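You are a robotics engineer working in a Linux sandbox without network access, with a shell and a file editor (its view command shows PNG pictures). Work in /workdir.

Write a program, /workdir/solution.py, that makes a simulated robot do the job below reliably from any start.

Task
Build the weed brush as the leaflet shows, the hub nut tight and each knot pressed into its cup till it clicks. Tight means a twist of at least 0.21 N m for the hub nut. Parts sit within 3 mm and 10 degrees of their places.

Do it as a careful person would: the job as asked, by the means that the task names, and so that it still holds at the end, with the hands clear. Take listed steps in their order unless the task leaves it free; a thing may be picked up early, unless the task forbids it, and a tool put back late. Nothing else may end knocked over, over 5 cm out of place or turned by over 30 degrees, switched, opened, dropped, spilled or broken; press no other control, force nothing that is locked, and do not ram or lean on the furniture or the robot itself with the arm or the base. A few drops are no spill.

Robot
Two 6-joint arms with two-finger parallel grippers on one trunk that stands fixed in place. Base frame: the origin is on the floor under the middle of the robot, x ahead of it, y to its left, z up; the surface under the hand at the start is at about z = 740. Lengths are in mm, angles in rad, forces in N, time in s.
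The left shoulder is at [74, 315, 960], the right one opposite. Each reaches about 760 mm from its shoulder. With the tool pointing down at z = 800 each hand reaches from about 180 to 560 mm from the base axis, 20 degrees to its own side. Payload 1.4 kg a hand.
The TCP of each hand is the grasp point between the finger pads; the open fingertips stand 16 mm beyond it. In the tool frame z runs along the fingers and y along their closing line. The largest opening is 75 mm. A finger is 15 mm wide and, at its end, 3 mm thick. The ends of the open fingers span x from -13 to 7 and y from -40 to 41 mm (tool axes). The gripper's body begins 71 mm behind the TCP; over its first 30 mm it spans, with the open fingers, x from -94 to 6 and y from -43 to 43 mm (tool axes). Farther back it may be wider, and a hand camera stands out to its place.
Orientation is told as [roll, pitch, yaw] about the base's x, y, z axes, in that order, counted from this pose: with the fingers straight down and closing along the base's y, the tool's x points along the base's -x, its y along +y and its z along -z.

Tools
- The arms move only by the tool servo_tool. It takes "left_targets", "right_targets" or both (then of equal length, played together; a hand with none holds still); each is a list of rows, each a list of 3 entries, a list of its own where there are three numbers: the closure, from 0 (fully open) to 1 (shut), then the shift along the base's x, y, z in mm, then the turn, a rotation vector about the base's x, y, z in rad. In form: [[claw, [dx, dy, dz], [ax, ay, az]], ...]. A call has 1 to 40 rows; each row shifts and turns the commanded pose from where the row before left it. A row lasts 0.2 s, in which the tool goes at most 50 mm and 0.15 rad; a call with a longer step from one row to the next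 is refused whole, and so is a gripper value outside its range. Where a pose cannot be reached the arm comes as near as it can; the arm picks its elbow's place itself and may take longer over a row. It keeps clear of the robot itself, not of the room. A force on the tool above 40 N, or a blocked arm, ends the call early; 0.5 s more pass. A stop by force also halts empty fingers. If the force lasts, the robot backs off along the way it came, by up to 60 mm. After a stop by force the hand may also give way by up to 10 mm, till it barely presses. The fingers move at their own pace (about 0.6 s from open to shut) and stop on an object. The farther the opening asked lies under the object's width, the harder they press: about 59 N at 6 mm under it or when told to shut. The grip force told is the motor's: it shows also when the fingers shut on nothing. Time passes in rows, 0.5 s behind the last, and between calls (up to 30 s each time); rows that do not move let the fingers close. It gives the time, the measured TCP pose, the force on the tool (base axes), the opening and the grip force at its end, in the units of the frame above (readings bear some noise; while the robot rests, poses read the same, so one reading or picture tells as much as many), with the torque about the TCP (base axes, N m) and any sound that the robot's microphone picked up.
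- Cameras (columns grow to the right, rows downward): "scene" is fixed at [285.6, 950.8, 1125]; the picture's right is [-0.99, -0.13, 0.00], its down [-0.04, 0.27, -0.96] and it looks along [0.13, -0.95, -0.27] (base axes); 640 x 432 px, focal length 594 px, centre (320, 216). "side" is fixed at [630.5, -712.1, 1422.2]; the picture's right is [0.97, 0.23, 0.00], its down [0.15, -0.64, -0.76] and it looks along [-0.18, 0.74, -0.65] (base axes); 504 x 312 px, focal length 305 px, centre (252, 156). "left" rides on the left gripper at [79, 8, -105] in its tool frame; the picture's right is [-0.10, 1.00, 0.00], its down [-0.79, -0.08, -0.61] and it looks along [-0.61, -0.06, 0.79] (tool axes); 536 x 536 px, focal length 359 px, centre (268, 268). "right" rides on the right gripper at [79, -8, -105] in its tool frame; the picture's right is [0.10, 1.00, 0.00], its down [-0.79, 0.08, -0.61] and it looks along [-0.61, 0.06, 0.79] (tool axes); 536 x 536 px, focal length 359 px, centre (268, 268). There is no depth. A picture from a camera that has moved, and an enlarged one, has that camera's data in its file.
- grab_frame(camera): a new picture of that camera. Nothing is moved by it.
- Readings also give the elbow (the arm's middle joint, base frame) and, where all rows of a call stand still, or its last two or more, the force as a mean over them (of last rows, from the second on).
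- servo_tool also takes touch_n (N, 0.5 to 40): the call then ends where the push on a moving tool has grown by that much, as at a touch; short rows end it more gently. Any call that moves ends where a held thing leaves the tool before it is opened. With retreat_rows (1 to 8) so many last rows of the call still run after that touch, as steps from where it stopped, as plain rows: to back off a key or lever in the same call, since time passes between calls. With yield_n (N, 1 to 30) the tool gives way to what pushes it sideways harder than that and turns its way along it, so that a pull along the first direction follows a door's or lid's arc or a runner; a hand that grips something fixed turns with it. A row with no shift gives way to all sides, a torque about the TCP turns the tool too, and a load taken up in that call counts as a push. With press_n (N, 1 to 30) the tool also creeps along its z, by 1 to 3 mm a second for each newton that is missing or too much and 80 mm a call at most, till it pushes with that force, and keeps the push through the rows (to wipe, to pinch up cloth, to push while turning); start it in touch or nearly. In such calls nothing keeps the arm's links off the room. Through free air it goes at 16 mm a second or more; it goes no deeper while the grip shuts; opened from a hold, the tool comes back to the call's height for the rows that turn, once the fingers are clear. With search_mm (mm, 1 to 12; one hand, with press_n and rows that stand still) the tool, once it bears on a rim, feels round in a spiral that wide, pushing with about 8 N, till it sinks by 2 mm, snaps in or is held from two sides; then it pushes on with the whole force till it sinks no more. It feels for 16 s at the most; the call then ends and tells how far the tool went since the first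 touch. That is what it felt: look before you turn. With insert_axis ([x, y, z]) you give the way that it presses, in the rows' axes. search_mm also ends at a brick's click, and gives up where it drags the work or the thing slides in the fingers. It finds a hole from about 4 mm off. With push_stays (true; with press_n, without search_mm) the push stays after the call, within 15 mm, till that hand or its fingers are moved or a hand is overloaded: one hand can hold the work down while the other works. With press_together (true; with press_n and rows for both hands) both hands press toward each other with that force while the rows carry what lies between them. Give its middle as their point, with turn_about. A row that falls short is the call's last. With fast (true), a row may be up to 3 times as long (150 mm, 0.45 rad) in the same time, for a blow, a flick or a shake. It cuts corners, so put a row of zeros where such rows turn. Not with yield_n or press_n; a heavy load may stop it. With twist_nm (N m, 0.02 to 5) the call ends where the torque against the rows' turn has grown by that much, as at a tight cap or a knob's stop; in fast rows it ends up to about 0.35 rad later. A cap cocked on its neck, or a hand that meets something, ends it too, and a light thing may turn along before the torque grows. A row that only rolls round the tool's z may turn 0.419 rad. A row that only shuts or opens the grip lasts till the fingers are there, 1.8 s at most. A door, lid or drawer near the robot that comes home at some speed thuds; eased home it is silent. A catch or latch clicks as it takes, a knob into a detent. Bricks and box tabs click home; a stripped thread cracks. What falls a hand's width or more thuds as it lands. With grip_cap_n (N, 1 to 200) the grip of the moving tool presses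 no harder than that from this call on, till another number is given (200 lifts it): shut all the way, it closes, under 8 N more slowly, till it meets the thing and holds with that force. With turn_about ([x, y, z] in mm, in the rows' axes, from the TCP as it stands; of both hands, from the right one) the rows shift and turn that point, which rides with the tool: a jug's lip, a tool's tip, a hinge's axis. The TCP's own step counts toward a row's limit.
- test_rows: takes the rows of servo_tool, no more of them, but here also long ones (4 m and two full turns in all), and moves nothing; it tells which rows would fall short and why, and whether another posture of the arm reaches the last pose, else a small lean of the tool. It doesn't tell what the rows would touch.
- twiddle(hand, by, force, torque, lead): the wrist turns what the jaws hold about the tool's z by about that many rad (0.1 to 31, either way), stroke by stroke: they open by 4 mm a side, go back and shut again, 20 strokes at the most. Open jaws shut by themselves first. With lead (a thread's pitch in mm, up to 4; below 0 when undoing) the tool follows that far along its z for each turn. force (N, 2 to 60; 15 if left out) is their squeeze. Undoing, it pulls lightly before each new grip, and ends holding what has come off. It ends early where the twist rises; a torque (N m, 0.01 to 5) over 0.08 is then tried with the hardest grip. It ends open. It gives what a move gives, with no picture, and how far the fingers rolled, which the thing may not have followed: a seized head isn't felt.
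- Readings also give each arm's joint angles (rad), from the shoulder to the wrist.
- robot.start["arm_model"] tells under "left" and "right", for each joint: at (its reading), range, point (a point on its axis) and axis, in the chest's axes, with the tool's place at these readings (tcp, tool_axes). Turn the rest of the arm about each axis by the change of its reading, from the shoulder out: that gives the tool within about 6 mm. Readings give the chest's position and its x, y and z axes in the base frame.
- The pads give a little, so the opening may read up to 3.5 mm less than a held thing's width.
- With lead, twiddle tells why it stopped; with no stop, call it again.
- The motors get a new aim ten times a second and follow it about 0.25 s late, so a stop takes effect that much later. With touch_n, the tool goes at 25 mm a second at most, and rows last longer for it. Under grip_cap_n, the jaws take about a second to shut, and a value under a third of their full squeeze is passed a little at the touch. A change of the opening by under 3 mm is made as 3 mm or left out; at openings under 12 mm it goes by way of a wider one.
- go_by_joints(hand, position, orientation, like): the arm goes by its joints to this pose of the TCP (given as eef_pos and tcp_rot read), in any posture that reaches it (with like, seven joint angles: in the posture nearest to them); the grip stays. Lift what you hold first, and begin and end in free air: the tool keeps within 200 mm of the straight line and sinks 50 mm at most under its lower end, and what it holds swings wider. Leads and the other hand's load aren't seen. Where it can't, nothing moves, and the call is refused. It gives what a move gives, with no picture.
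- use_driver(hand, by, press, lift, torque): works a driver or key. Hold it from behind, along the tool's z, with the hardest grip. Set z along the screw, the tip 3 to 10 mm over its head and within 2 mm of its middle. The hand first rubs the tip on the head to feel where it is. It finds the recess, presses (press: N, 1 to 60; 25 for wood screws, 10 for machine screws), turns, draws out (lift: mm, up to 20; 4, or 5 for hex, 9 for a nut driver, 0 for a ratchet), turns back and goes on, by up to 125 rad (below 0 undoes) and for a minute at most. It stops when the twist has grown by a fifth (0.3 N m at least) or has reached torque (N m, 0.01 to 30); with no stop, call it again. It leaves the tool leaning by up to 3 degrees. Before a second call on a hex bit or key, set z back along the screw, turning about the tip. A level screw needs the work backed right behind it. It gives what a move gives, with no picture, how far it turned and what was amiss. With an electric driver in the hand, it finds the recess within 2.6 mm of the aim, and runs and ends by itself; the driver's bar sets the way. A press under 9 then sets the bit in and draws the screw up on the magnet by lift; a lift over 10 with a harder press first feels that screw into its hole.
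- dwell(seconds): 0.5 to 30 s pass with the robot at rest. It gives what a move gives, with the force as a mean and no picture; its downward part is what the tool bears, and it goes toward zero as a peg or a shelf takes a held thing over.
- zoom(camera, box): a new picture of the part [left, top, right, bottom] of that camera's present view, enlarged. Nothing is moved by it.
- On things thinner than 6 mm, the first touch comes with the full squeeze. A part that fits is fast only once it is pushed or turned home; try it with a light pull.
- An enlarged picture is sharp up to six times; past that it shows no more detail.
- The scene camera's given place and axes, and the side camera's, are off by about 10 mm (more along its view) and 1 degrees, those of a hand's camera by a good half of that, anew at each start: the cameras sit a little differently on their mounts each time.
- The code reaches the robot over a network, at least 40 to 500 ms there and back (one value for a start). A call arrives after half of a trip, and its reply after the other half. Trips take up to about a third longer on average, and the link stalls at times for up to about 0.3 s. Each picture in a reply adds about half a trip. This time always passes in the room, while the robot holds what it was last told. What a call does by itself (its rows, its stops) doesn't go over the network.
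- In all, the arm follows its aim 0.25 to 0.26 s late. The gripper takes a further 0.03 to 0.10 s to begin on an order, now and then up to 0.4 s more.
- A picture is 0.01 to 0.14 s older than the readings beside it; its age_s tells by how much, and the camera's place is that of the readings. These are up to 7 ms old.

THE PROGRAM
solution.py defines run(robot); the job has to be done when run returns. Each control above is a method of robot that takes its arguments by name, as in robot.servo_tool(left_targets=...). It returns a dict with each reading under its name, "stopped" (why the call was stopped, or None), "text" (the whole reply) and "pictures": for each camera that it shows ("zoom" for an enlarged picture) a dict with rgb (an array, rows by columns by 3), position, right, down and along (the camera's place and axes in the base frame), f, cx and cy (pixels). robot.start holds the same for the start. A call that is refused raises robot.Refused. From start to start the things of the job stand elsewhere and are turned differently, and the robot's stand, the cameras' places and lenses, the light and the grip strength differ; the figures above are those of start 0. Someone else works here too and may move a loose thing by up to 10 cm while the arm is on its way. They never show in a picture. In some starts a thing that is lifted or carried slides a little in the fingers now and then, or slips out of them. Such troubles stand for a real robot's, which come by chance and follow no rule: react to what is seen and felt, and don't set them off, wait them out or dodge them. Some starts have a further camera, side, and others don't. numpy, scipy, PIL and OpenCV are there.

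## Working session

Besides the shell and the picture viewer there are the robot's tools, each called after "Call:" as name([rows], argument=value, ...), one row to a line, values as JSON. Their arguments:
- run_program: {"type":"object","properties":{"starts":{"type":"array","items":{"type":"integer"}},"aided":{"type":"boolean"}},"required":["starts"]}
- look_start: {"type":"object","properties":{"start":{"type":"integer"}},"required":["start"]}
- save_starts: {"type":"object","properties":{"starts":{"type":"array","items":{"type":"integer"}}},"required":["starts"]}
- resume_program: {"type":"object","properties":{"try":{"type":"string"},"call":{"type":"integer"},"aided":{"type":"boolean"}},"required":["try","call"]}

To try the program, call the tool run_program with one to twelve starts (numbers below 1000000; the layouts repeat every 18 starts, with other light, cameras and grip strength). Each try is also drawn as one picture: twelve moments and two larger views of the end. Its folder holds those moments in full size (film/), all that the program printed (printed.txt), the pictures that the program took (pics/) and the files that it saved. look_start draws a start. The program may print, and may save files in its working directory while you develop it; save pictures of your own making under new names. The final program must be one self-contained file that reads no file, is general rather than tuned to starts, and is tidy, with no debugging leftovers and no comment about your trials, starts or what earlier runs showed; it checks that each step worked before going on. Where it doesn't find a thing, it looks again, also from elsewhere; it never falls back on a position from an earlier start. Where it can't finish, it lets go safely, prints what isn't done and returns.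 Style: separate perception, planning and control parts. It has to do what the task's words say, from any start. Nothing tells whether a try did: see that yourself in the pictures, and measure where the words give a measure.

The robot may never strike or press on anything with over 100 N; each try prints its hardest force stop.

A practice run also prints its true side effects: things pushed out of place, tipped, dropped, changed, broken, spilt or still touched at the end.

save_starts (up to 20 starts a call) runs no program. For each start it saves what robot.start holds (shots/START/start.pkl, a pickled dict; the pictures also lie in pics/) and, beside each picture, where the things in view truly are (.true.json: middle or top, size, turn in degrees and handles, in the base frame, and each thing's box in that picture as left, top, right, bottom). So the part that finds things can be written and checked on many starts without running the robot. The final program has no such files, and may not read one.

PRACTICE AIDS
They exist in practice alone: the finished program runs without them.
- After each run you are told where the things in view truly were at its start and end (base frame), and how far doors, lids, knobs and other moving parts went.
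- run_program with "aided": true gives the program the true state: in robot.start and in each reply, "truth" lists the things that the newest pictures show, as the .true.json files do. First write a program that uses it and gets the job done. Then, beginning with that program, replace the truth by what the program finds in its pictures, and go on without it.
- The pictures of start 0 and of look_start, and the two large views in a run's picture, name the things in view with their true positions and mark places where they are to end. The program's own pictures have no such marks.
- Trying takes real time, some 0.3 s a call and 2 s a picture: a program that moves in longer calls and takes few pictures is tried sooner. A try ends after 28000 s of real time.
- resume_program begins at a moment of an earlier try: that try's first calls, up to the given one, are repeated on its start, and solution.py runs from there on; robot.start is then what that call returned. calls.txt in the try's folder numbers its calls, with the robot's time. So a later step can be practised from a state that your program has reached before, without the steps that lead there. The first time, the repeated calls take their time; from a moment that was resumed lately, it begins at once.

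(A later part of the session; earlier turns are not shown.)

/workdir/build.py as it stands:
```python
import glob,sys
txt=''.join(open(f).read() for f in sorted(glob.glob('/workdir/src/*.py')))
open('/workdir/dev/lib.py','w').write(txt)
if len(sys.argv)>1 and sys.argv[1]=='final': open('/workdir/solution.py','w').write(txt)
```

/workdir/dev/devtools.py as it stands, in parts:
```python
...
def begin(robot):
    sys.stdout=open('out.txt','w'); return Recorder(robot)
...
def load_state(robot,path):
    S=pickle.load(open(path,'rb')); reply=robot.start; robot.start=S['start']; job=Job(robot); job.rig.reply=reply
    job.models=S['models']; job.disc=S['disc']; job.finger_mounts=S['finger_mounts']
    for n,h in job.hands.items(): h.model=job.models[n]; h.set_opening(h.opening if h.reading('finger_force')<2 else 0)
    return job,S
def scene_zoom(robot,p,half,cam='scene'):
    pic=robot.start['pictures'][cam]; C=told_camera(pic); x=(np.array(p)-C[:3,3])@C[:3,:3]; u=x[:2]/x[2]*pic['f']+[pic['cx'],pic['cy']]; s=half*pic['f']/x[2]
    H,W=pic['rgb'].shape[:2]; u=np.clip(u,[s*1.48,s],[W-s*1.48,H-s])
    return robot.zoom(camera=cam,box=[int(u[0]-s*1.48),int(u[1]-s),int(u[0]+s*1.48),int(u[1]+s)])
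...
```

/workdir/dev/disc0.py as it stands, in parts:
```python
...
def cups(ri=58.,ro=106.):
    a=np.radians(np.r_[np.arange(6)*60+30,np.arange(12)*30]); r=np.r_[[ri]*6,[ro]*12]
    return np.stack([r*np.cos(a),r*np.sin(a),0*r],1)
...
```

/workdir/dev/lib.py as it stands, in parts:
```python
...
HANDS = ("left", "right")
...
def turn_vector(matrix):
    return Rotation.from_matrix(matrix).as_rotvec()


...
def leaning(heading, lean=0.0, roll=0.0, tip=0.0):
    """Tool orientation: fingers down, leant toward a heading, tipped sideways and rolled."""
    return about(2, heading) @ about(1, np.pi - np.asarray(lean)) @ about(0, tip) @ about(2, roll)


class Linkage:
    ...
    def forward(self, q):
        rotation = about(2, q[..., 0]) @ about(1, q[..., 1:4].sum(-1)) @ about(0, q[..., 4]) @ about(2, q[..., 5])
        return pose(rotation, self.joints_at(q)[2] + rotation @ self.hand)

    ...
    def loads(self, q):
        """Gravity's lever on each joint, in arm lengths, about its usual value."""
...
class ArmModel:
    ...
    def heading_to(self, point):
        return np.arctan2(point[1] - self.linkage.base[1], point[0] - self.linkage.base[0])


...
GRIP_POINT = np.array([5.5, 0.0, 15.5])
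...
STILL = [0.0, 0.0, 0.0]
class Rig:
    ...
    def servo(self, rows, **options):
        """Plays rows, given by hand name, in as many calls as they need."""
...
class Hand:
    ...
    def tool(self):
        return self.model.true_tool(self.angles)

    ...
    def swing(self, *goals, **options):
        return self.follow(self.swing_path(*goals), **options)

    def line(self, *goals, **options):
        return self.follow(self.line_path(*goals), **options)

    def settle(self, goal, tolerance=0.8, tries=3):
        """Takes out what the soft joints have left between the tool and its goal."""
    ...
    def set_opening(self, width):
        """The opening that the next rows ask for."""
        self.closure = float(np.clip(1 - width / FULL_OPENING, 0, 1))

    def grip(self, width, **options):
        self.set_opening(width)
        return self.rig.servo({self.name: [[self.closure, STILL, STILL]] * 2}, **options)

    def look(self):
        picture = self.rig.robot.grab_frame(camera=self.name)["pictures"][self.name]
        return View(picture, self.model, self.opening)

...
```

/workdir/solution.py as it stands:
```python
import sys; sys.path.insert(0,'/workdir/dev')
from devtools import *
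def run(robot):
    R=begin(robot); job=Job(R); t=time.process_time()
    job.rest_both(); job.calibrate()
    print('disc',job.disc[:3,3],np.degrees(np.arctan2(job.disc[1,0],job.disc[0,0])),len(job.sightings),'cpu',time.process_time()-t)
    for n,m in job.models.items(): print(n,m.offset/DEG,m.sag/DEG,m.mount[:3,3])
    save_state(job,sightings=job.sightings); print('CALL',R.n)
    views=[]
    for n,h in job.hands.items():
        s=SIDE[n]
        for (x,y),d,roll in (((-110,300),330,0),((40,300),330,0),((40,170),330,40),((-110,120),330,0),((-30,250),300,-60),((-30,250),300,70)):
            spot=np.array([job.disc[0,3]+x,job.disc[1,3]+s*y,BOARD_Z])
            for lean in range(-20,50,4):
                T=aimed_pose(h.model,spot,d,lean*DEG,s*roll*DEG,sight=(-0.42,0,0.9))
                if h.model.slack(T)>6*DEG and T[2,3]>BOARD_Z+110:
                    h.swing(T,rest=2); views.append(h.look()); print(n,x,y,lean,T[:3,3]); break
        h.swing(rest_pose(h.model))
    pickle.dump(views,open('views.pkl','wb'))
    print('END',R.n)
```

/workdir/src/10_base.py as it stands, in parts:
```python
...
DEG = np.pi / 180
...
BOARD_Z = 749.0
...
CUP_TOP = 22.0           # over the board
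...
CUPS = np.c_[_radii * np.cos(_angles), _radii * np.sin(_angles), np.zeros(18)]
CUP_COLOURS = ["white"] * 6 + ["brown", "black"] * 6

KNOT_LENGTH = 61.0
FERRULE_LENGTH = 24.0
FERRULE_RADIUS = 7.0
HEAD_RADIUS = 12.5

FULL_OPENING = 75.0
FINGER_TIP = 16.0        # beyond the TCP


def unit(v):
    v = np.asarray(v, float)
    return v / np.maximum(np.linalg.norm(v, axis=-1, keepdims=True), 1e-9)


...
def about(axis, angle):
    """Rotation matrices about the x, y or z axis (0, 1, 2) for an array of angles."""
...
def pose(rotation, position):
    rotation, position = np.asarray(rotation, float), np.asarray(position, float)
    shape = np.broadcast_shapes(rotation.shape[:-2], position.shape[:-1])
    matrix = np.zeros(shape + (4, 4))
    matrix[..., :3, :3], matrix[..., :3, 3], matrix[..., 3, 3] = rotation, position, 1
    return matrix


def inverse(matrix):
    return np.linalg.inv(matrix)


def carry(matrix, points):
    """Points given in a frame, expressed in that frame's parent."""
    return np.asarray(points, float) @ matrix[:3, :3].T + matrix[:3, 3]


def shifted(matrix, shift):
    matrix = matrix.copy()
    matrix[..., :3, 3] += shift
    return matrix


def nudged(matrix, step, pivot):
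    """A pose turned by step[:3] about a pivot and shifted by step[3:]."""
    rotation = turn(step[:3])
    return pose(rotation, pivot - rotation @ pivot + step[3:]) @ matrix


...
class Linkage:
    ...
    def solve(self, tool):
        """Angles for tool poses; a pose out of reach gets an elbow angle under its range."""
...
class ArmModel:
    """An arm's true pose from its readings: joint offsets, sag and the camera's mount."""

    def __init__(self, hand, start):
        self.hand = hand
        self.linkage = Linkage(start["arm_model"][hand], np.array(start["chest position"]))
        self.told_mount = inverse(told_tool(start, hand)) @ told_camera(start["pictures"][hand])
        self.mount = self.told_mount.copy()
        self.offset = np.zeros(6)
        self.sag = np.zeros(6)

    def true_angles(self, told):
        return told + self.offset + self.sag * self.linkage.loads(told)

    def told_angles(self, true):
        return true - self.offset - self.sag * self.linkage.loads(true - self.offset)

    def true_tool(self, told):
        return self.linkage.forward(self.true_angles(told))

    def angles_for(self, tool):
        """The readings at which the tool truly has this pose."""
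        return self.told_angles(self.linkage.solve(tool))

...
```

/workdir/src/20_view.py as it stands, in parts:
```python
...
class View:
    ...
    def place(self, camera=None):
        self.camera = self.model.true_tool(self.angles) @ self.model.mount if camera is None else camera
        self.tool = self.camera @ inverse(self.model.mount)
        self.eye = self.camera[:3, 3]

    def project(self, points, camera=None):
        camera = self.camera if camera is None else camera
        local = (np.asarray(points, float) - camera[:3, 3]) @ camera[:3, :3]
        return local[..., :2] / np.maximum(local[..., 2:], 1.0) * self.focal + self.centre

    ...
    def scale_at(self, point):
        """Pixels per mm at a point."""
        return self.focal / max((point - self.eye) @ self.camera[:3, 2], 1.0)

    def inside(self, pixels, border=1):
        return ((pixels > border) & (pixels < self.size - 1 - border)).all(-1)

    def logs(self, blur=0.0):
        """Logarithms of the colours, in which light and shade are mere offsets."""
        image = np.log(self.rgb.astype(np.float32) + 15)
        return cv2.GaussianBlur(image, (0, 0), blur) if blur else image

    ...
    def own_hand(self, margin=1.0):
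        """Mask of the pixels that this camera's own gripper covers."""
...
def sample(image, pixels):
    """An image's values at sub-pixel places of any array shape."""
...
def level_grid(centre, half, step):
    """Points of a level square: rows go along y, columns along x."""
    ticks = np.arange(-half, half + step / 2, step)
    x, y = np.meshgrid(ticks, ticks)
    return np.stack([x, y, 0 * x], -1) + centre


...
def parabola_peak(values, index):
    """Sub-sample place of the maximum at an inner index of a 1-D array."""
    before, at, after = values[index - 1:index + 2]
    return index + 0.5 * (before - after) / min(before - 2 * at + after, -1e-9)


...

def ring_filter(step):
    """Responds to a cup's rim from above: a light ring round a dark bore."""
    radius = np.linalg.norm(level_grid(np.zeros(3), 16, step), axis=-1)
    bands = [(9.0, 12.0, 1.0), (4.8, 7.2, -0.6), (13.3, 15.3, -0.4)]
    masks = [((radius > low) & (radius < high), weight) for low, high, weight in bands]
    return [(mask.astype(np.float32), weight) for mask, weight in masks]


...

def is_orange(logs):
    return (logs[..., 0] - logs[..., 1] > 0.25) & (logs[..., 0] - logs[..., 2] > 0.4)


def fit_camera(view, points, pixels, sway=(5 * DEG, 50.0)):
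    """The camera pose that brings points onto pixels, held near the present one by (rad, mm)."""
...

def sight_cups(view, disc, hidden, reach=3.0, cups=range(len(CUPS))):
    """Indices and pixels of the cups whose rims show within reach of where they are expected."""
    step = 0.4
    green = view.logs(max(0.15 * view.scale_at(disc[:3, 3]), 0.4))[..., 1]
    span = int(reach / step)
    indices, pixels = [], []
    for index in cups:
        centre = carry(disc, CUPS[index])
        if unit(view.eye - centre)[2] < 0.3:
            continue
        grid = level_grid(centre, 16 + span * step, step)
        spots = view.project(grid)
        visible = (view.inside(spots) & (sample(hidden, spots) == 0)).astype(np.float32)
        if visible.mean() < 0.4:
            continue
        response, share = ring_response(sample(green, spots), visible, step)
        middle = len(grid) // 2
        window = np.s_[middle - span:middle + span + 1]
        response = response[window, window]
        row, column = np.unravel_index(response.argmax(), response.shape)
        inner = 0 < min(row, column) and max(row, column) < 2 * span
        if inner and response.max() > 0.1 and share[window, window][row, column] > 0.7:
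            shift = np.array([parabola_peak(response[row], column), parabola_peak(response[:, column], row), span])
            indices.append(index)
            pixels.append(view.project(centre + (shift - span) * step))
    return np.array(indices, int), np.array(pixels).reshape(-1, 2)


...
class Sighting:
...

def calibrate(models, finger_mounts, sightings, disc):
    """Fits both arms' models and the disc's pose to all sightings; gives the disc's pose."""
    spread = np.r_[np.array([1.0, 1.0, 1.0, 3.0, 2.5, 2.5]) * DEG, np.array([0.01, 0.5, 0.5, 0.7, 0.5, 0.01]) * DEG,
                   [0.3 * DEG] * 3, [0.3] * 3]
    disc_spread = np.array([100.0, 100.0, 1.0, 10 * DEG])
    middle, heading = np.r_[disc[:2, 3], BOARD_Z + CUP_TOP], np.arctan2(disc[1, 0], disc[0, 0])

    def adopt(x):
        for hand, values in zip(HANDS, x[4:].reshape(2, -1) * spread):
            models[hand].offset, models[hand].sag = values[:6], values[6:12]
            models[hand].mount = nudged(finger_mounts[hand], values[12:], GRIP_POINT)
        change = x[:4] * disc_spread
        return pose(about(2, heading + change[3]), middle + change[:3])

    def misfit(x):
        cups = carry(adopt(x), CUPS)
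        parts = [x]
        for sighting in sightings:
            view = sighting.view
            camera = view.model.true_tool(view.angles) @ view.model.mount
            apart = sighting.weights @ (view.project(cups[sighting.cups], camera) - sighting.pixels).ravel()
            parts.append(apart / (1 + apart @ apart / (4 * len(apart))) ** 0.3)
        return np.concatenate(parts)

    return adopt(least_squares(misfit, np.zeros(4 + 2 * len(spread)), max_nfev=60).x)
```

View /workdir/tmp/a.png

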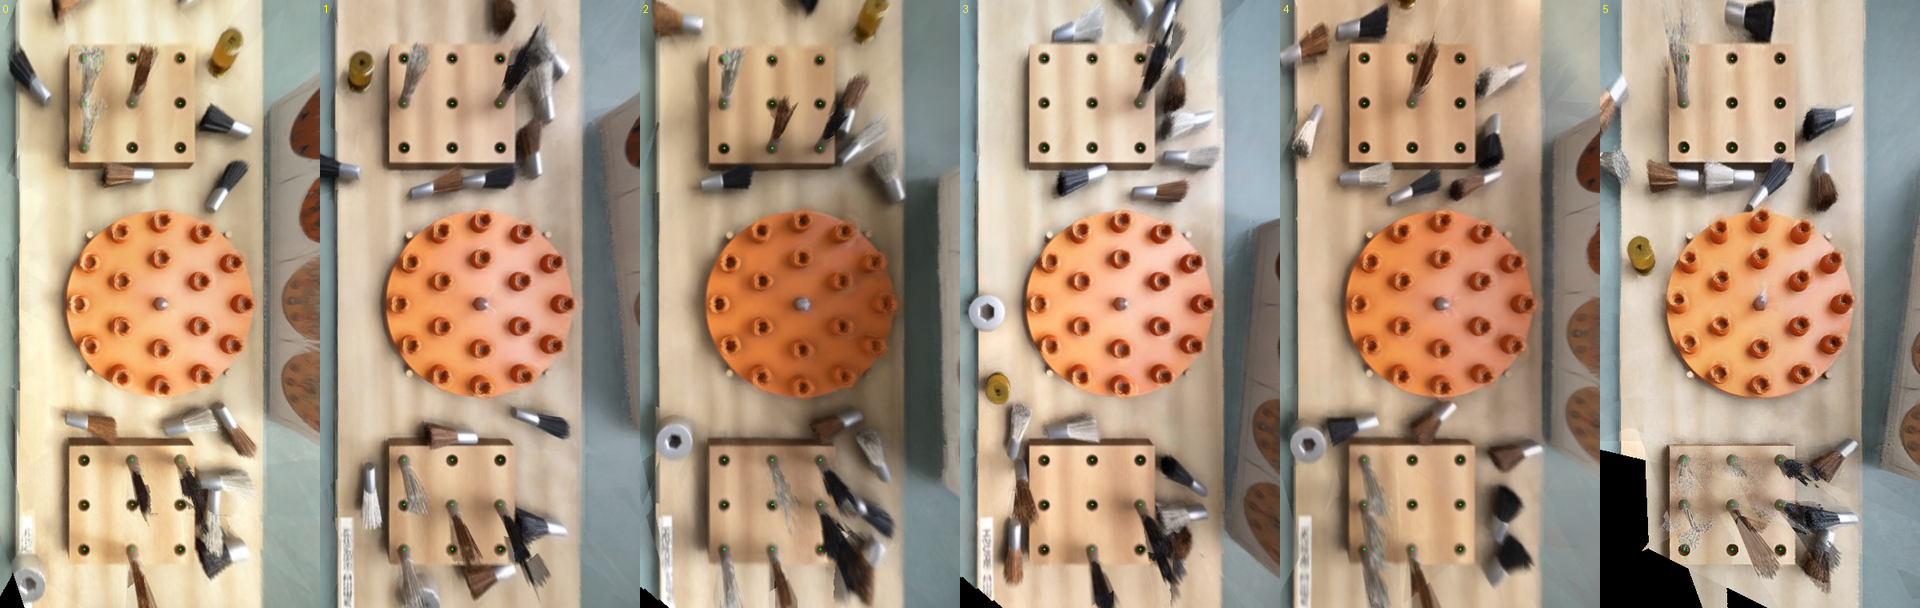

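```bash
cd /workdir; python3 - <<'E'
import re
b=open('src/10_base.py').read()
b=b.replace('''CUP_COLOURS = ["white"] * 6 + ["brown", "black"] * 6
''','''CUP_COLOURS = ["white"] * 6 + ["brown", "black"] * 6

# The board's frame has its origin over the spindle, level with the cups' rims; x points to the leaflet.
RACK_THICKNESS = 12.0
RACKS = np.array([[-35.4, side * 251.0, RACK_THICKNESS - CUP_TOP] for side in (1, -1)])
RACK_HALF = np.array([78.0, 75.0])
HOLES = np.array([rack + [x, y, 0] for rack in RACKS for x in (-60, 0, 60) for y in (-56, 0, 56)])
MARKS = np.r_[CUPS, HOLES]
BOARD_LOW, BOARD_HIGH = np.array([-177.0, -425.0]), np.array([128.0, 425.0])
''')
open('src/10_base.py','w').write(b)
v=open('src/20_view.py').read()
i=v.index('def ring_filter'); j=v.index('def is_orange')
v=v[:i]+'''# Bands (inner radius, outer radius, weight) of the filters for a cup's rim and a rack's hole.
CUP_BANDS = [(9.0, 12.0, 1.0), (4.8, 7.2, -0.6), (13.3, 15.3, -0.4)]
HOLE_BANDS = [(8.3, 11.5, 1.0), (4.0, 7.0, -1.0)]


def ring_response(image, visible, step, bands=CUP_BANDS):
    """A ring filter over the visible pixels of a level picture, and how much of the ring is visible."""
    radius = np.linalg.norm(level_grid(np.zeros(3), 16, step), axis=-1)
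    response, share = 0, 1
    for low, high, weight in bands:
        mask = ((radius > low) & (radius < high)).astype(np.float32)
        count = cv2.filter2D(visible, -1, mask, borderType=cv2.BORDER_CONSTANT)
        response = response + weight * cv2.filter2D(image * visible, -1, mask) / np.maximum(count, 1)
        share = np.minimum(share, count / mask.sum())
    return response, share


def clean_hole(image, visible, step):
    """Level picture of how well an evenly dark spot of a hole's size stands in evenly light wood."""
    mean = [ring_response(image, visible, step, [(low, high, 1.0)])[0] for low, high, _ in HOLE_BANDS]
    square = ring_response(image ** 2, visible, step, [HOLE_BANDS[0]])[0]
    return mean[0] - mean[1] - 3 * np.sqrt(np.maximum(square - mean[0] ** 2, 0))


'''+v[j:]
i=v.index('def sight_cups'); j=v.index('def calibrate')
v=v[:i]+'''def hole_maps(view, board, reach):
    """For each rack hole, how well one shows at each shift within reach of its expected place."""
    green, hidden = view.logs(0.5)[..., 1], view.own_hand(2)
    maps = []
    for hole in carry(board, HOLES):
        spots = view.project(level_grid(hole, reach + 16, 1.0))
        visible = (view.inside(spots) & (sample(hidden, spots) == 0)).astype(np.float32)
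        seen = cv2.erode(visible, np.ones((23, 23))) * (unit(view.eye - hole)[2] > 0.3)
        maps.append((np.clip(clean_hole(sample(green, spots), visible, 1.0), 0, 0.5) * seen)[16:-16, 16:-16])
    return np.array(maps)


def face_board(views, disc):
    """The board's pose: the disc's, turned by the sixth of a turn that puts the racks in their places."""
    boards = [disc @ pose(about(2, sixth * np.pi / 3), np.zeros(3)) for sixth in range(6)]
    return max(boards, key=lambda board: sum(hole_maps(view, board, 3).max((1, 2)).sum() for view in views))


def align_with_racks(view, board, reach=26):
    """Shifts a view's camera so that the racks' holes come roughly into their places."""
    total = cv2.GaussianBlur(cv2.dilate(hole_maps(view, board, reach).transpose(1, 2, 0), np.ones((3, 3))).sum(2), (0, 0), 1.5)
    row, column = np.unravel_index(total.argmax(), total.shape)
    if total.max() > 0.5:
        view.place(shifted(view.camera, [reach - column, reach - row, 0]))


def sight_marks(view, board, hidden, reach=3.0, marks=range(len(MARKS))):
    """Indices and pixels of the cups and holes that show within reach of where they are expected."""
    step = 0.4
    green = view.logs(max(0.15 * view.scale_at(carry(board, MARKS[list(marks)]).mean(0)), 0.4) if len(marks) < 9 else 0.5)[..., 1]
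    span = int(reach / step)
    indices, pixels = [], []
    for index in marks:
        centre = carry(board, MARKS[index])
        if unit(view.eye - centre)[2] < 0.3:
            continue
        grid = level_grid(centre, 16 + span * step, step)
        spots = view.project(grid)
        visible = (view.inside(spots) & (sample(hidden, spots) == 0)).astype(np.float32)
        if visible.mean() < 0.4:
            continue
        is_cup, image = index < len(CUPS), sample(green, spots)
        response, share = ring_response(image, visible, step, CUP_BANDS if is_cup else HOLE_BANDS)
        middle = len(grid) // 2
        window = np.s_[middle - span:middle + span + 1, middle - span:middle + span + 1]
        response = response[window]
        row, column = np.unravel_index(response.argmax(), response.shape)
        if not (0 < min(row, column) and max(row, column) < 2 * span):
            continue
        clear = response.max() if is_cup else clean_hole(image, visible, step)[window][row, column]
        if clear > 0.1 and share[window][row, column] > (0.7 if is_cup else 0.95):
            shift = np.array([parabola_peak(response[row], column), parabola_peak(response[:, column], row), span])
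            indices.append(index)
            pixels.append(view.project(centre + (shift - span) * step))
    return np.array(indices, int), np.array(pixels).reshape(-1, 2)


@dataclass
class Sighting:
    """Marks seen in one view, with the weights that allow for the arm model's own scatter."""
    view: View
    marks: np.ndarray
    pixels: np.ndarray
    weights: np.ndarray


def sight_board(view, board, hidden=None, reach=3.0, marks=range(len(MARKS)), least=4):
    """Sets a view's camera pose right by the board's marks; gives the Sighting, or None."""
    hidden = view.own_hand(2) if hidden is None else hidden
    for search in (reach, 2.5):
        found, pixels = sight_marks(view, board, hidden, search, marks)
        if len(found) < least:
            return None
        points = carry(board, MARKS[found])
        view.place(fit_camera(view, points, pixels, sway=(2 * DEG, 20.0)))
    scales = np.array([view.scale_at(point) for point in points])
    good = np.linalg.norm(view.project(points) - pixels, axis=1) < 0.5 + 0.6 * scales
    if good.sum() < max(least, 0.6 * len(found)):
        return None
    points, base = points[good], view.project(points[good])
    scatter = np.diag([0.15 * DEG] * 3 + [0.5] * 3)
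    effects = np.array([(view.project(points, nudged(view.camera, step, view.tool[:3, 3])) - base).ravel()
                        for step in scatter])
    covariance = effects.T @ effects + np.diag(np.repeat(0.2 + 0.15 * scales[good], 2) ** 2)
    return Sighting(view, found[good], pixels[good], np.linalg.inv(np.linalg.cholesky(covariance)))


'''+v[j:]
v=v.replace('cups = carry(adopt(x), CUPS)','marks = carry(adopt(x), MARKS)').replace('view.project(cups[sighting.cups], camera)','view.project(marks[sighting.marks], camera)')
open('src/20_view.py','w').write(v)
E
python3 build.py; cat > tmp/cal2.py <<'E'
import sys; sys.path.insert(0,'/workdir/dev')
from devtools import *
TR={1:(505.4,30,0),3:(505.4,30,0),0:(505.4,30,0),2:(455.4,-20,0),10:(555.4,30,0),16:(0,0,45)}
for s in (1,3,0,2,10,16):
    t=time.time()
    S=pickle.load(open(f'runs/007_start{s}/state.pkl','rb')); disc=S['disc']; M=S['models']
    views=[x.view for x in S['sightings']]
    for v in views: v.place(); sight_board(v,disc,marks=range(18))
    board=face_board(views[::3],disc)
    sights=[sight_board(v,board) for v in views]; sights=[x for x in sights if x]
    board=calibrate(M,S['finger_mounts'],sights,board); print(s,len(sights),'first',board[:3,3],np.arctan2(board[1,0],board[0,0])/DEG)
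    V=pickle.load(open(f'runs/007_start{s}/views.pkl','rb')); n=[]
    for v in V:
        v.model=M[v.model.hand]; v.place(); align_with_racks(v,board); x=sight_board(v,board,reach=5); n.append(len(x.marks) if x else 0)
        if x: sights.append(x)
    board=calibrate(M,S['finger_mounts'],sights,board); print('  ',n,'second',board[:3,3],np.arctan2(board[1,0],board[0,0])/DEG,TR[s],time.time()-t)
    res=[];rm=[]
    for x in sights:
        v=x.view; v.place(); P=carry(board,MARKS[x.marks]); c=fit_camera(v,P,x.pixels)
        tip=v.tool[:3,3]; near=P[np.argmin(np.linalg.norm(P-v.eye,axis=1))]
        d=carry(c@inverse(v.camera),near)-near; res.append(d)
    res=np.array(res); print('   rms',np.sqrt((res**2).mean(0)),'max',abs(res).max(0))
    for k,m in M.items(): print('  ',k,m.offset/DEG,m.sag/DEG,m.mount[:3,3])
    S['disc']=board; S['sightings']=sights; pickle.dump(S,open(f'tmp/cal{s}.pkl','wb'))
E
./py tmp/cal2.py
```

```text
1 18 first [496.27  28.54 771.64] 0.5547588187868333
   [11, 6, 14, 17, 8, 13, 10, 9, 14, 17, 8, 14] second [492.65  29.75 773.6 ] 0.3828612076177047 (505.4, 30, 0) 22.77738928794861
   rms [0.94 1.41 1.19] max [2.13 3.65 2.84]
   left [ 1.44  0.04 -0.    3.7   2.18 -3.51] [-0.    0.22  0.01  1.37 -0.66 -0.  ] [  79.78    6.5  -104.31]
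   right [-0.23  0.21  0.1   2.67 -0.71 -0.99] [-0.    0.39  1.11  1.3  -0.31  0.  ] [  82.79   -6.52 -110.88]
3 18 first [516.72  21.28 769.43] -0.8892981414498515
   [9, 7, 14, 18, 7, 11, 11, 10, 15, 19, 9, 18] second [515.64  20.76 769.71] -1.0253422584824283 (505.4, 30, 0) 23.77065896987915
   rms [0.56 1.04 0.53] max [1.23 2.42 1.09]
   left [-1.24  0.18 -0.2  -3.76 -0.71 -0.67] [-0.   -0.01  0.58  0.35 -0.93  0.  ] [  89.08   12.47 -116.  ]
   right [-0.78  0.49 -0.5  -0.76  1.73  2.14] [ 0.    0.01  0.51  0.8  -0.6  -0.  ] [  83.18   -5.42 -105.61]
0 18 first [505.16  31.   771.17] 0.2851964108374223
   [6, 5, 11, 17, 6, 14, 8, 8, 13, 16, 7, 15] second [502.98  30.87 772.33] 0.2935058259359513 (505.4, 30, 0) 22.95949363708496
   rms [0.79 1.18 1.16] max [1.87 2.57 3.67]
   left [ 0.74  0.3  -0.27  1.18  1.42  0.64] [ 0.    0.03  0.28  0.88 -0.47 -0.  ] [  78.88   12.33 -104.3 ]
   right [ 0.55  0.51 -0.66  0.83  1.23 -1.53] [ 0.    0.07  0.17  0.71 -0.72  0.  ] [  79.72  -12.35 -105.35]
2 18 first [464.31 -20.02 769.11] -0.04716555999384987
   [9, 9, 15, 21, 9, 18, 7, 8, 15, 16, 10, 14] second [463.02 -20.84 769.83] -0.09095573318886706 (455.4, -20, 0) 22.319872856140137
   rms [0.58 0.95 0.47] max [1.34 2.52 1.07]
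   left [-0.49  0.33 -0.25 -1.89 -1.42 -1.49] [-0.   -0.04  0.52  0.52 -0.51  0.  ] [  79.23    8.95 -103.03]
   right [ 0.19  0.44 -0.39 -1.55  1.15 -0.25] [ 0.   -0.26  0.45  0.54 -0.7  -0.  ] [  74.82   -7.79 -106.58]
10 18 first [559.76  17.15 770.15] -1.3743899870599723
   [5, 8, 14, 14, 7, 11, 13, 11, 14, 19, 9, 13] second [559.2   16.4  770.49] -1.3890363950656925 (555.4, 30, 0) 23.516827821731567
   rms [0.58 1.02 0.52] max [1.33 2.46 1.24]
   left [-1.37  0.53 -0.79 -1.85  0.31  0.64] [-0.   -0.07  0.38  0.46 -0.76  0.  ] [  74.12    6.11 -105.65]
   right [-1.18  0.36 -0.1   0.82  0.67 -3.21] [ 0.    0.24  0.3   0.31 -0.59 -0.  ] [  86.14   -8.71 -116.59]
16 18 first [552.83 -68.3  769.65] 41.985878677270264
   [8, 0, 15, 17, 0, 12, 8, 7, 17, 11, 7, 12] second [552.56 -70.32 769.83] 41.98511747392565 (0, 0, 45) 22.83347463607788
   rms [0.53 0.92 0.52] max [1.2  1.79 1.5 ]
   left [-2.61  0.5  -1.15 -4.14  0.01  1.77] [ 0.    0.27  0.19  0.36 -0.67 -0.  ] [  83.68   10.36 -107.8 ]
   right [-2.66  0.42 -0.08  1.91  1.05 -0.08] [-0.    0.12  0.13  0.17 -0.53  0.  ] [  83.57   -2.99 -105.3 ]
```

```bash
cd /workdir; cat > tmp/cal3.py <<'E'
import sys; sys.path.insert(0,'/workdir/dev')
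from devtools import *
import copy
def fit(S,opt):
    models,fm,sights,board=S['models'],S['finger_mounts'],S['sightings'],S['disc']
    spread = np.r_[np.array([1.0, 1.0, 1.0, 3.0, 2.5, 2.5]) * DEG, np.array([0.01, 0.5, 0.5, 0.7, 0.5, 0.01]) * DEG,[0.3 * DEG] * 3, [0.3] * 3,
        np.array([1*DEG,1*DEG,0,5,5,5])*('base' in opt), np.array([3,3,3.])*('links' in opt), [0.01*('focal' in opt)], np.array([1,1,1,1,1,1])*0.02*('gain' in opt)]
    bs=np.r_[np.array([1,1])*2*DEG*('tilt' in opt),10*DEG,100,100,20 if 'tilt' in opt else 1]
    L={h:copy.copy(models[h].linkage) for h in HANDS}
    Q={h:np.array([x.view.angles for x in sights if x.view.model.hand==h]) for h in HANDS}
    def cams(x):
        B=nudged(pose(board[:3,:3],np.r_[board[:2,3],771]),x[:6]*bs,board[:3,3]); out={}
        for h,v in zip(HANDS,x[6:].reshape(2,-1)*spread):
            l=L[h]; l0=models[h].linkage; l.upper=l0.upper+v[24]; l.fore=l0.fore+v[25]; l.wrist=l0.wrist+v[26]
            q=Q[h]; T=l.forward(q+v[:6]+v[6:12]*l0.loads(q)+v[28:34]*(q-q.mean(0)))
            out[h]=(iter(nudged(np.eye(4),v[18:24],l.base)@T@nudged(fm[h],v[12:18],GRIP_POINT)),v[27])
        return B,out
    def misfit(x,raw=False):
        B,C=cams(x); P=carry(B,MARKS); parts=[x]
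        for s in sights:
            v=s.view; it,f=C[v.model.hand]; cam=next(it)
            e=((v.project(P[s.marks],cam)-v.centre)*(1+f)+v.centre-s.pixels)
            a=s.weights@e.ravel(); parts.append(np.sqrt((e**2).sum(1).mean(keepdims=True)) if raw else a/(1+a@a/(4*len(a)))**.3)
        return np.concatenate(parts[raw:])
    r=least_squares(misfit,np.zeros(6+2*len(spread)),max_nfev=25); B,_=cams(r.x); e=misfit(r.x,True)
    v=r.x[6:].reshape(2,-1)*spread
    print('  ',opt,'cost %.0f prior %.0f px %.2f max %.2f'%(r.cost,r.x@r.x/2,e.mean(),e.max()),B[:3,3],turn_vector(B[:3,:3])/DEG, *(['f',v[:,27]*100] if 'focal' in opt else []),*(['L',v[:,24:27]] if 'links' in opt else []))
    return v
for s in (1,3,0,10):
    S=pickle.load(open(f'tmp/cal{s}.pkl','rb')); print(s)
    for opt in ('','tilt','tilt base','tilt links','tilt focal','tilt gain'):
        v=fit(S,opt)
        if opt=='tilt': print('      ',v[:,:12].ravel()/DEG)
E
./py tmp/cal3.py
```

```text
1
    cost 291 prior 22 px 2.27 max 5.45 [492.65  29.75 773.6 ] [0.   0.   0.38]
   tilt cost 145 prior 16 px 1.41 max 2.96 [487.51  30.07 766.19] [0.24 1.58 0.31]
       [ 1.39  1.18 -0.46  4.28  2.39 -3.42 -0.    0.35 -0.11  1.33 -0.26 -0.   -0.33  0.99  0.32  2.8  -1.29 -1.16  0.    0.5   0.24  1.09  0.09 -0.  ]
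   tilt base cost 120 prior 15 px 1.08 max 2.05 [486.96  28.82 765.74] [0.38 1.53 0.08]
   tilt links cost 143 prior 15 px 1.40 max 2.97 [487.5   30.44 765.67] [0.2  1.58 0.38] L [[-0.94  0.32  0.65]
 [-0.21  0.54 -1.11]]
   tilt focal cost 143 prior 15 px 1.40 max 2.97 [487.58  30.07 766.38] [0.24 1.56 0.31] f [0.14 0.16]
   tilt gain cost 138 prior 12 px 1.31 max 2.54 [485.68  29.87 768.07] [0.21 1.61 0.31]
3
    cost 202 prior 10 px 1.64 max 4.14 [515.64  20.76 769.71] [ 0.    0.   -1.03]
   tilt cost 123 prior 8 px 0.99 max 2.71 [511.73  21.03 760.9 ] [-0.01  1.16 -0.98]
       [-1.15  1.04  0.11 -3.94 -0.38 -0.62 -0.    0.35  0.06  0.33 -0.41 -0.   -0.78  1.31 -0.18 -0.99  1.41  2.01 -0.    0.15 -0.08  0.74 -0.15  0.  ]
   tilt base cost 119 prior 8 px 0.95 max 2.48 [512.58  24.22 763.39] [-0.13  0.91 -0.55]
   tilt links cost 120 prior 9 px 0.95 max 2.52 [511.45  20.95 758.46] [ 0.    1.15 -1.  ] L [[-1.43  0.07 -0.07]
 [-1.18  0.43  2.09]]
   tilt focal cost 121 prior 8 px 0.98 max 2.77 [511.84  21.09 760.99] [-0.02  1.14 -0.98] f [0.09 0.22]
   tilt gain cost 116 prior 8 px 0.90 max 2.09 [512.88  21.66 761.04] [ 0.02  1.15 -0.93]
0
    cost 369 prior 13 px 1.90 max 4.01 [502.98  30.87 772.33] [0.   0.   0.29]
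   tilt cost 266 prior 12 px 1.06 max 1.84 [498.62  29.32 764.23] [-0.29  1.39  0.25]
       [ 0.78  1.2  -0.05  1.05  1.96  0.76  0.    0.3  -0.39  0.71 -0.12  0.    0.51  1.52 -0.95  1.28  1.04 -1.66  0.    0.23 -0.11  0.66 -0.15  0.  ]
   tilt base cost 265 prior 13 px 1.05 max 1.81 [499.14  26.65 765.03] [-0.33  1.31 -0.07]
   tilt links cost 264 prior 13 px 1.06 max 1.79 [498.79  29.21 763.03] [-0.28  1.39  0.23] L [[ 0.25  0.63  1.26]
 [-0.34  0.93  2.25]]
   tilt focal cost 266 prior 14 px 1.08 max 1.85 [498.58  29.34 764.18] [-0.3   1.4   0.25] f [-0.13 -0.03]
   tilt gain cost 263 prior 13 px 1.04 max 1.69 [498.8   30.71 764.79] [-0.26  1.41  0.37]
10
    cost 197 prior 14 px 1.64 max 3.28 [559.2   16.4  770.49] [ 0.    0.   -1.39]
   tilt cost 131 prior 12 px 1.05 max 2.18 [555.36  16.05 761.21] [-0.15  1.16 -1.36]
       [-1.27  1.36 -0.45 -2.04  0.74  0.7   0.    0.3  -0.05  0.3  -0.34 -0.   -1.2   1.27 -0.04  0.83  0.44 -3.25  0.    0.46 -0.15  0.3  -0.18 -0.  ]
   tilt base cost 128 prior 11 px 1.05 max 1.96 [556.33  21.19 764.53] [-0.13  0.84 -0.78]
   tilt links cost 128 prior 13 px 1.02 max 2.22 [555.14  16.3  758.56] [-0.16  1.14 -1.34] L [[-1.28  0.05  1.68]
 [-1.02  0.53  2.35]]
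   tilt focal cost 128 prior 11 px 1.03 max 2.13 [555.44  16.05 761.37] [-0.14  1.13 -1.36] f [0.24 0.11]
   tilt gain cost 126 prior 12 px 0.99 max 2.04 [556.3   17.29 761.32] [-0.11  1.15 -1.26]
```

```bash
cd /workdir; python3 - <<'E'
b=open('src/10_base.py').read()
b=b.replace('''from its readings: joint offsets, sag and the camera's mount."""''','''from its readings: its stand, joint offsets, sag and the camera's mount."""''')
b=b.replace('''        self.offset = np.zeros(6)
''','''        self.stand = np.eye(4)
        self.offset = np.zeros(6)
''')
b=b.replace('return self.linkage.forward(self.true_angles(told))','return self.stand @ self.linkage.forward(self.true_angles(told))')
b=b.replace('return self.told_angles(self.linkage.solve(tool))','return self.told_angles(self.linkage.solve(inverse(self.stand) @ tool))')
open('src/10_base.py','w').write(b)
v=open('src/20_view.py').read()
i=v.index('def calibrate')
v=v[:i]+'''def calibrate(models, finger_mounts, sightings, board):
    """Fits both arms' models and the board's pose to all sightings; gives the board's pose."""
    spread = np.r_[np.array([1.0, 1.0, 1.0, 3.0, 2.5, 2.5]) * DEG, np.array([0.01, 0.5, 0.5, 0.7, 0.5, 0.01]) * DEG,
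                   [0.3 * DEG] * 3, [0.3] * 3, np.array([0.7, 1.2, 0.01]) * DEG, [4.0, 4.0, 8.0]]
    board_spread = np.array([100.0, 100.0, 10 * DEG])
    middle, heading = np.r_[board[:2, 3], BOARD_Z + CUP_TOP], np.arctan2(board[1, 0], board[0, 0])

    def adopt(x):
        for hand, values in zip(HANDS, x[3:].reshape(2, -1) * spread):
            model = models[hand]
            model.offset, model.sag = values[:6], values[6:12]
            model.mount = nudged(finger_mounts[hand], values[12:18], GRIP_POINT)
            model.stand = nudged(np.eye(4), values[18:], model.linkage.base)
        change = x[:3] * board_spread
        return pose(about(2, heading + change[2]), middle + [change[0], change[1], 0])

    def misfit(x):
        marks = carry(adopt(x), MARKS)
        parts = [x]
        for hand, model in models.items():
            own = [sighting for sighting in sightings if sighting.view.model.hand == hand]
            cameras = model.true_tool(np.array([sighting.view.angles for sighting in own])) @ model.mount
            for sighting, camera in zip(own, cameras):
                apart = sighting.weights @ (sighting.view.project(marks[sighting.marks], camera) - sighting.pixels).ravel()
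                parts.append(apart / (1 + apart @ apart / (4 * len(apart))) ** 0.3)
        return np.concatenate(parts)

    return adopt(least_squares(misfit, np.zeros(3 + 2 * len(spread)), max_nfev=25).x)
'''
open('src/20_view.py','w').write(v)
E
python3 build.py; cat > tmp/cal4.py <<'E'
import sys; sys.path.insert(0,'/workdir/dev')
from devtools import *
for s in (1,3,0,2,10,16):
    t=time.time()
    S=pickle.load(open(f'tmp/cal{s}.pkl','rb')); M=S['models']; sights=S['sightings']
    board=calibrate(M,S['finger_mounts'],sights,S['disc']); print(s,board[:3,3],np.arctan2(board[1,0],board[0,0])/DEG,time.time()-t)
    res=[]
    for x in sights:
        v=x.view; v.place(); P=carry(board,MARKS[x.marks]); c=fit_camera(v,P,x.pixels,sway=(0.5*DEG,3))
        near=P[np.argmin(np.linalg.norm(P-v.eye,axis=1))]
        d=carry(c@inverse(v.camera),near)-near; res.append(d)
    res=np.array(res); print('   rms',np.sqrt((res**2).mean(0)),'max',abs(res).max(0))
    for k,m in M.items(): print('  ',k,m.offset/DEG,m.sag/DEG,turn_vector(m.stand[:3,:3])/DEG,carry(m.stand,m.linkage.base)-m.linkage.base)
    S['disc']=board; pickle.dump(S,open(f'tmp/cal{s}.pkl','wb'))
E
./py tmp/cal4.py
```

```text
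1 [491.99  28.09 771.  ] 0.14598833564719418 0.3421049118041992
   rms [0.61 0.63 0.4 ] max [1.33 1.44 1.22]
   left [ 0.87  1.4  -0.63  4.47  2.54 -3.78] [-0.    0.31 -0.17  0.8  -0.3  -0.  ] [-0.13 -1.8   0.  ] [ 1.03  3.35 -8.57]
   right [-0.17  1.37  0.41  2.5  -1.42 -0.79] [ 0.    0.38  0.09  0.74 -0.02  0.  ] [-0.3  -1.66 -0.  ] [-1.03 -3.35 -2.83]
3 [515.69  23.84 771.  ] -0.6574277278561679 0.34339475631713867
   rms [0.53 0.57 0.36] max [1.45 1.4  0.73]
   left [-0.67  0.79  0.3  -4.11 -0.44 -0.46] [-0.    0.37  0.09  0.52 -0.41 -0.  ] [ 0.02 -0.93 -0.  ] [-1.83 -1.22  1.72]
   right [-0.54  1.23 -0.22 -0.83  1.44  1.91] [ 0.    0.24 -0.05  0.83 -0.04 -0.  ] [ 0.06 -1.23 -0.  ] [ 1.83  1.21 -0.57]
0 [503.46  28.19 771.  ] -0.006039659947962073 0.33803367614746094
   rms [0.58 0.61 0.77] max [0.99 1.9  2.29]
   left [ 0.49  1.49 -0.05  0.95  1.91  0.72] [-0.    0.22 -0.33  0.73 -0.07  0.  ] [ 0.16 -1.52  0.  ] [ 1.19  0.19 -1.73]
   right [ 0.27  1.6  -1.04  1.38  1.07 -1.65] [ 0.    0.22 -0.05  0.65 -0.11 -0.  ] [ 0.36 -1.46  0.  ] [-1.19 -0.18 -6.19]
2 [463.16 -20.3  771.  ] -0.017493038946348214 0.28337883949279785
   rms [0.52 0.56 0.32] max [1.07 1.36 0.67]
   left [-0.2   0.49  0.37 -2.25 -1.14 -1.21] [-0.    0.26 -0.12  0.67 -0.08 -0.  ] [ 0.13 -0.65 -0.  ] [-0.23 -1.67  1.44]
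   right [ 0.05  0.92 -0.16 -1.61  0.95 -0.53] [ 0.    0.14  0.04  0.75 -0.18 -0.  ] [ 0.03 -0.86  0.  ] [ 0.23  1.67 -0.24]
10 [559.2   20.45 771.  ] -0.9087633231288859 0.311018705368042
   rms [0.53 0.71 0.35] max [1.21 1.79 0.66]
   left [-0.7   1.09 -0.37 -2.04  0.74  0.81] [ 0.    0.37 -0.09  0.41 -0.35  0.  ] [ 0.19 -1.02 -0.  ] [-2.36 -1.12 -0.06]
   right [-0.86  0.97  0.09  0.79  0.44 -3.37] [ 0.    0.49 -0.16  0.41 -0.21 -0.  ] [ 0.07 -0.98 -0.  ] [ 2.36  1.12 -1.25]
16 [554.24 -62.47 771.  ] 42.963797333753206 0.3664741516113281
   rms [0.43 0.65 0.39] max [0.91 1.32 1.17]
   left [-1.39  0.83 -0.49 -4.68  0.4   1.94] [-0.    0.38 -0.23  0.44 -0.42  0.  ] [ 0.19 -0.67 -0.  ] [-5.14 -2.13  3.12]
   right [-1.99  0.68 -0.16  2.11  0.91 -0.41] [ 0.    0.37 -0.07  0.47 -0.23 -0.  ] [-0.   -0.63 -0.  ] [ 5.13  2.12 -1.97]
```

```bash
cd /workdir; cat >> dev/devtools.py <<'E'
TRUE_BOARD={0:(505.4,30,0),1:(505.4,30,0),3:(505.4,30,0),2:(455.4,-20,0),10:(555.4,30,0)}
def to_model(job,s):
    x,y,a=TRUE_BOARD[s%18]; return job.disc@inverse(pose(about(2,a*DEG),[x,y,771]))
def near_truth(R,p,name='knot',cam='scene'):
    "true things near a true place, from a fresh picture"
    r=R.grab_frame(camera=cam); L=r.get('truth') or []
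    L=L['things'] if isinstance(L,dict) else L
    L=sorted([t for t in L if name in t['name']],key=lambda t:np.linalg.norm(np.array(t['centre'])-p))
    return {k:v for k,v in L[0].items() if k in('name','centre','yaw','tilt')} if L else None
def held(p,psi,lean=0): return pose(leaning(psi,lean*DEG),p)
E
cat > solution.py <<'E'
import sys; sys.path.insert(0,'/workdir/dev')
from devtools import *
def run(robot):
    R=begin(robot); job,S=load_state(R,'/workdir/tmp/cal3.pkl'); M=to_model(job,3); Mi=inverse(M)
    h=job.hands['left']; p=carry(M,[410,225,749]); psi=h.model.heading_to(p)
    h.set_opening(42); h.swing(held(p+[0,0,130],psi),rest=2); h.look()
    for z in (72,66,58,50,42,34):
        T=held(p+[0,0,z],psi); h.line(T); h.settle(T); h.grip(0,grip_cap_n=10); R.dwell(seconds=.5); print('Z',z,h.tool[:3,3]-p,h.opening)
        if z in(58,34): h.look()
        h.grip(42)
    T=held(p+[0,0,56],psi); h.line(T); h.settle(T); h.grip(0,grip_cap_n=200)
    h.line(shifted(T,[0,0,80]),rest=2); print('TCP',carry(Mi,h.tool[:3,3]),near_truth(R,carry(Mi,h.tool[:3,3]),cam='left'))
    c=carry(job.disc,CUPS[2]); psi=h.model.heading_to(c)
    T=held(c+[0,0,56+30],psi); h.swing(shifted(T,[0,0,30])); h.line(T); h.settle(T); h.look()
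    T=held(c+[0,0,56+4],psi); h.line(T); h.settle(T); print('TCP',carry(Mi,h.tool[:3,3]),near_truth(R,carry(Mi,h.tool[:3,3]),cam='left')); print('CALL',R.n)
    for i in range(14):
        r=job.rig.servo({'left':[[1,[0,0,-2],STILL],[1,STILL,STILL],[1,STILL,STILL]]}); print('   rel',h.tool[:3,3]-c)
        if r['stopped']: break
    print('TCP',carry(Mi,h.tool[:3,3]),near_truth(R,carry(Mi,h.tool[:3,3]),cam='left')); scene_zoom(R,c,80)
    print(r['text'])
E
```

```text
(no output)
```

Call:
resume_program(try="007_start3", call=65, aided=true)

```text
start 3: the program ran to its end; ended at 201 s after 80 calls; force stops 0; side effects: wb white0 is still touched; picture: runs/008_start3/film.png
truly, at the start (base frame, mm): drive hub middle [433.0, 404.0, 756.0], turned -123.0 degrees; hub nut middle [356.0, -261.0, 759.0], turned 12.0 degrees; white knot middle [410.0, 225.0, 779.0], turned -90.0 degrees; white knot middle [368.0, 267.0, 758.0], turned -163.0 degrees; white knot middle [410.0, 337.0, 779.0], turned -90.0 degrees; white knot middle [586.0, -231.0, 758.0], turned 4.0 degrees; white knot middle [410.0, -221.0, 779.0], turned -90.0 degrees; white knot middle [591.0, -282.0, 758.0], turned -31.0 degrees; brown knot middle [470.0, 197.0, 758.0], turned 77.0 degrees; brown knot middle [470.0, 281.0, 779.0], turned -90.0 degrees; brown knot middle [519.0, 371.0, 758.0], turned 59.0 degrees; brown knot middle [449.0, -117.0, 758.0], turned 93.0 degrees; brown knot middle [572.0, -162.0, 758.0], turned 150.0 degrees; brown knot middle [531.0, -351.0, 758.0], turned -173.0 degrees; black knot middle [579.0, 177.0, 758.0], turned 124.0 degrees; black knot middle [530.0, 281.0, 779.0], turned -90.0 degrees
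truly, at the end (base frame, mm): drive hub middle [433.0, 404.0, 756.0], turned -123.0 degrees; hub nut middle [356.0, -261.0, 759.0], turned 12.0 degrees; white knot middle [456.0, 58.0, 791.0], turned -108.0 degrees; white knot middle [368.0, 267.0, 758.0], turned -163.0 degrees; white knot middle [410.0, 337.0, 779.0], turned -90.0 degrees; white knot middle [586.0, -231.0, 758.0], turned 4.0 degrees; white knot middle [410.0, -221.0, 779.0], turned -90.0 degrees; white knot middle [591.0, -282.0, 758.0], turned -31.0 degrees; brown knot middle [470.0, 197.0, 758.0], turned 77.0 degrees; brown knot middle [470.0, 281.0, 779.0], turned -90.0 degrees; brown knot middle [519.0, 371.0, 758.0], turned 59.0 degrees; brown knot middle [449.0, -117.0, 758.0], turned 93.0 degrees; brown knot middle [572.0, -162.0, 758.0], turned 150.0 degrees; brown knot middle [531.0, -351.0, 758.0], turned -173.0 degrees; black knot middle [579.0, 177.0, 758.0], turned 124.0 degrees; black knot middle [530.0, 281.0, 779.0], turned -90.0 degrees
```

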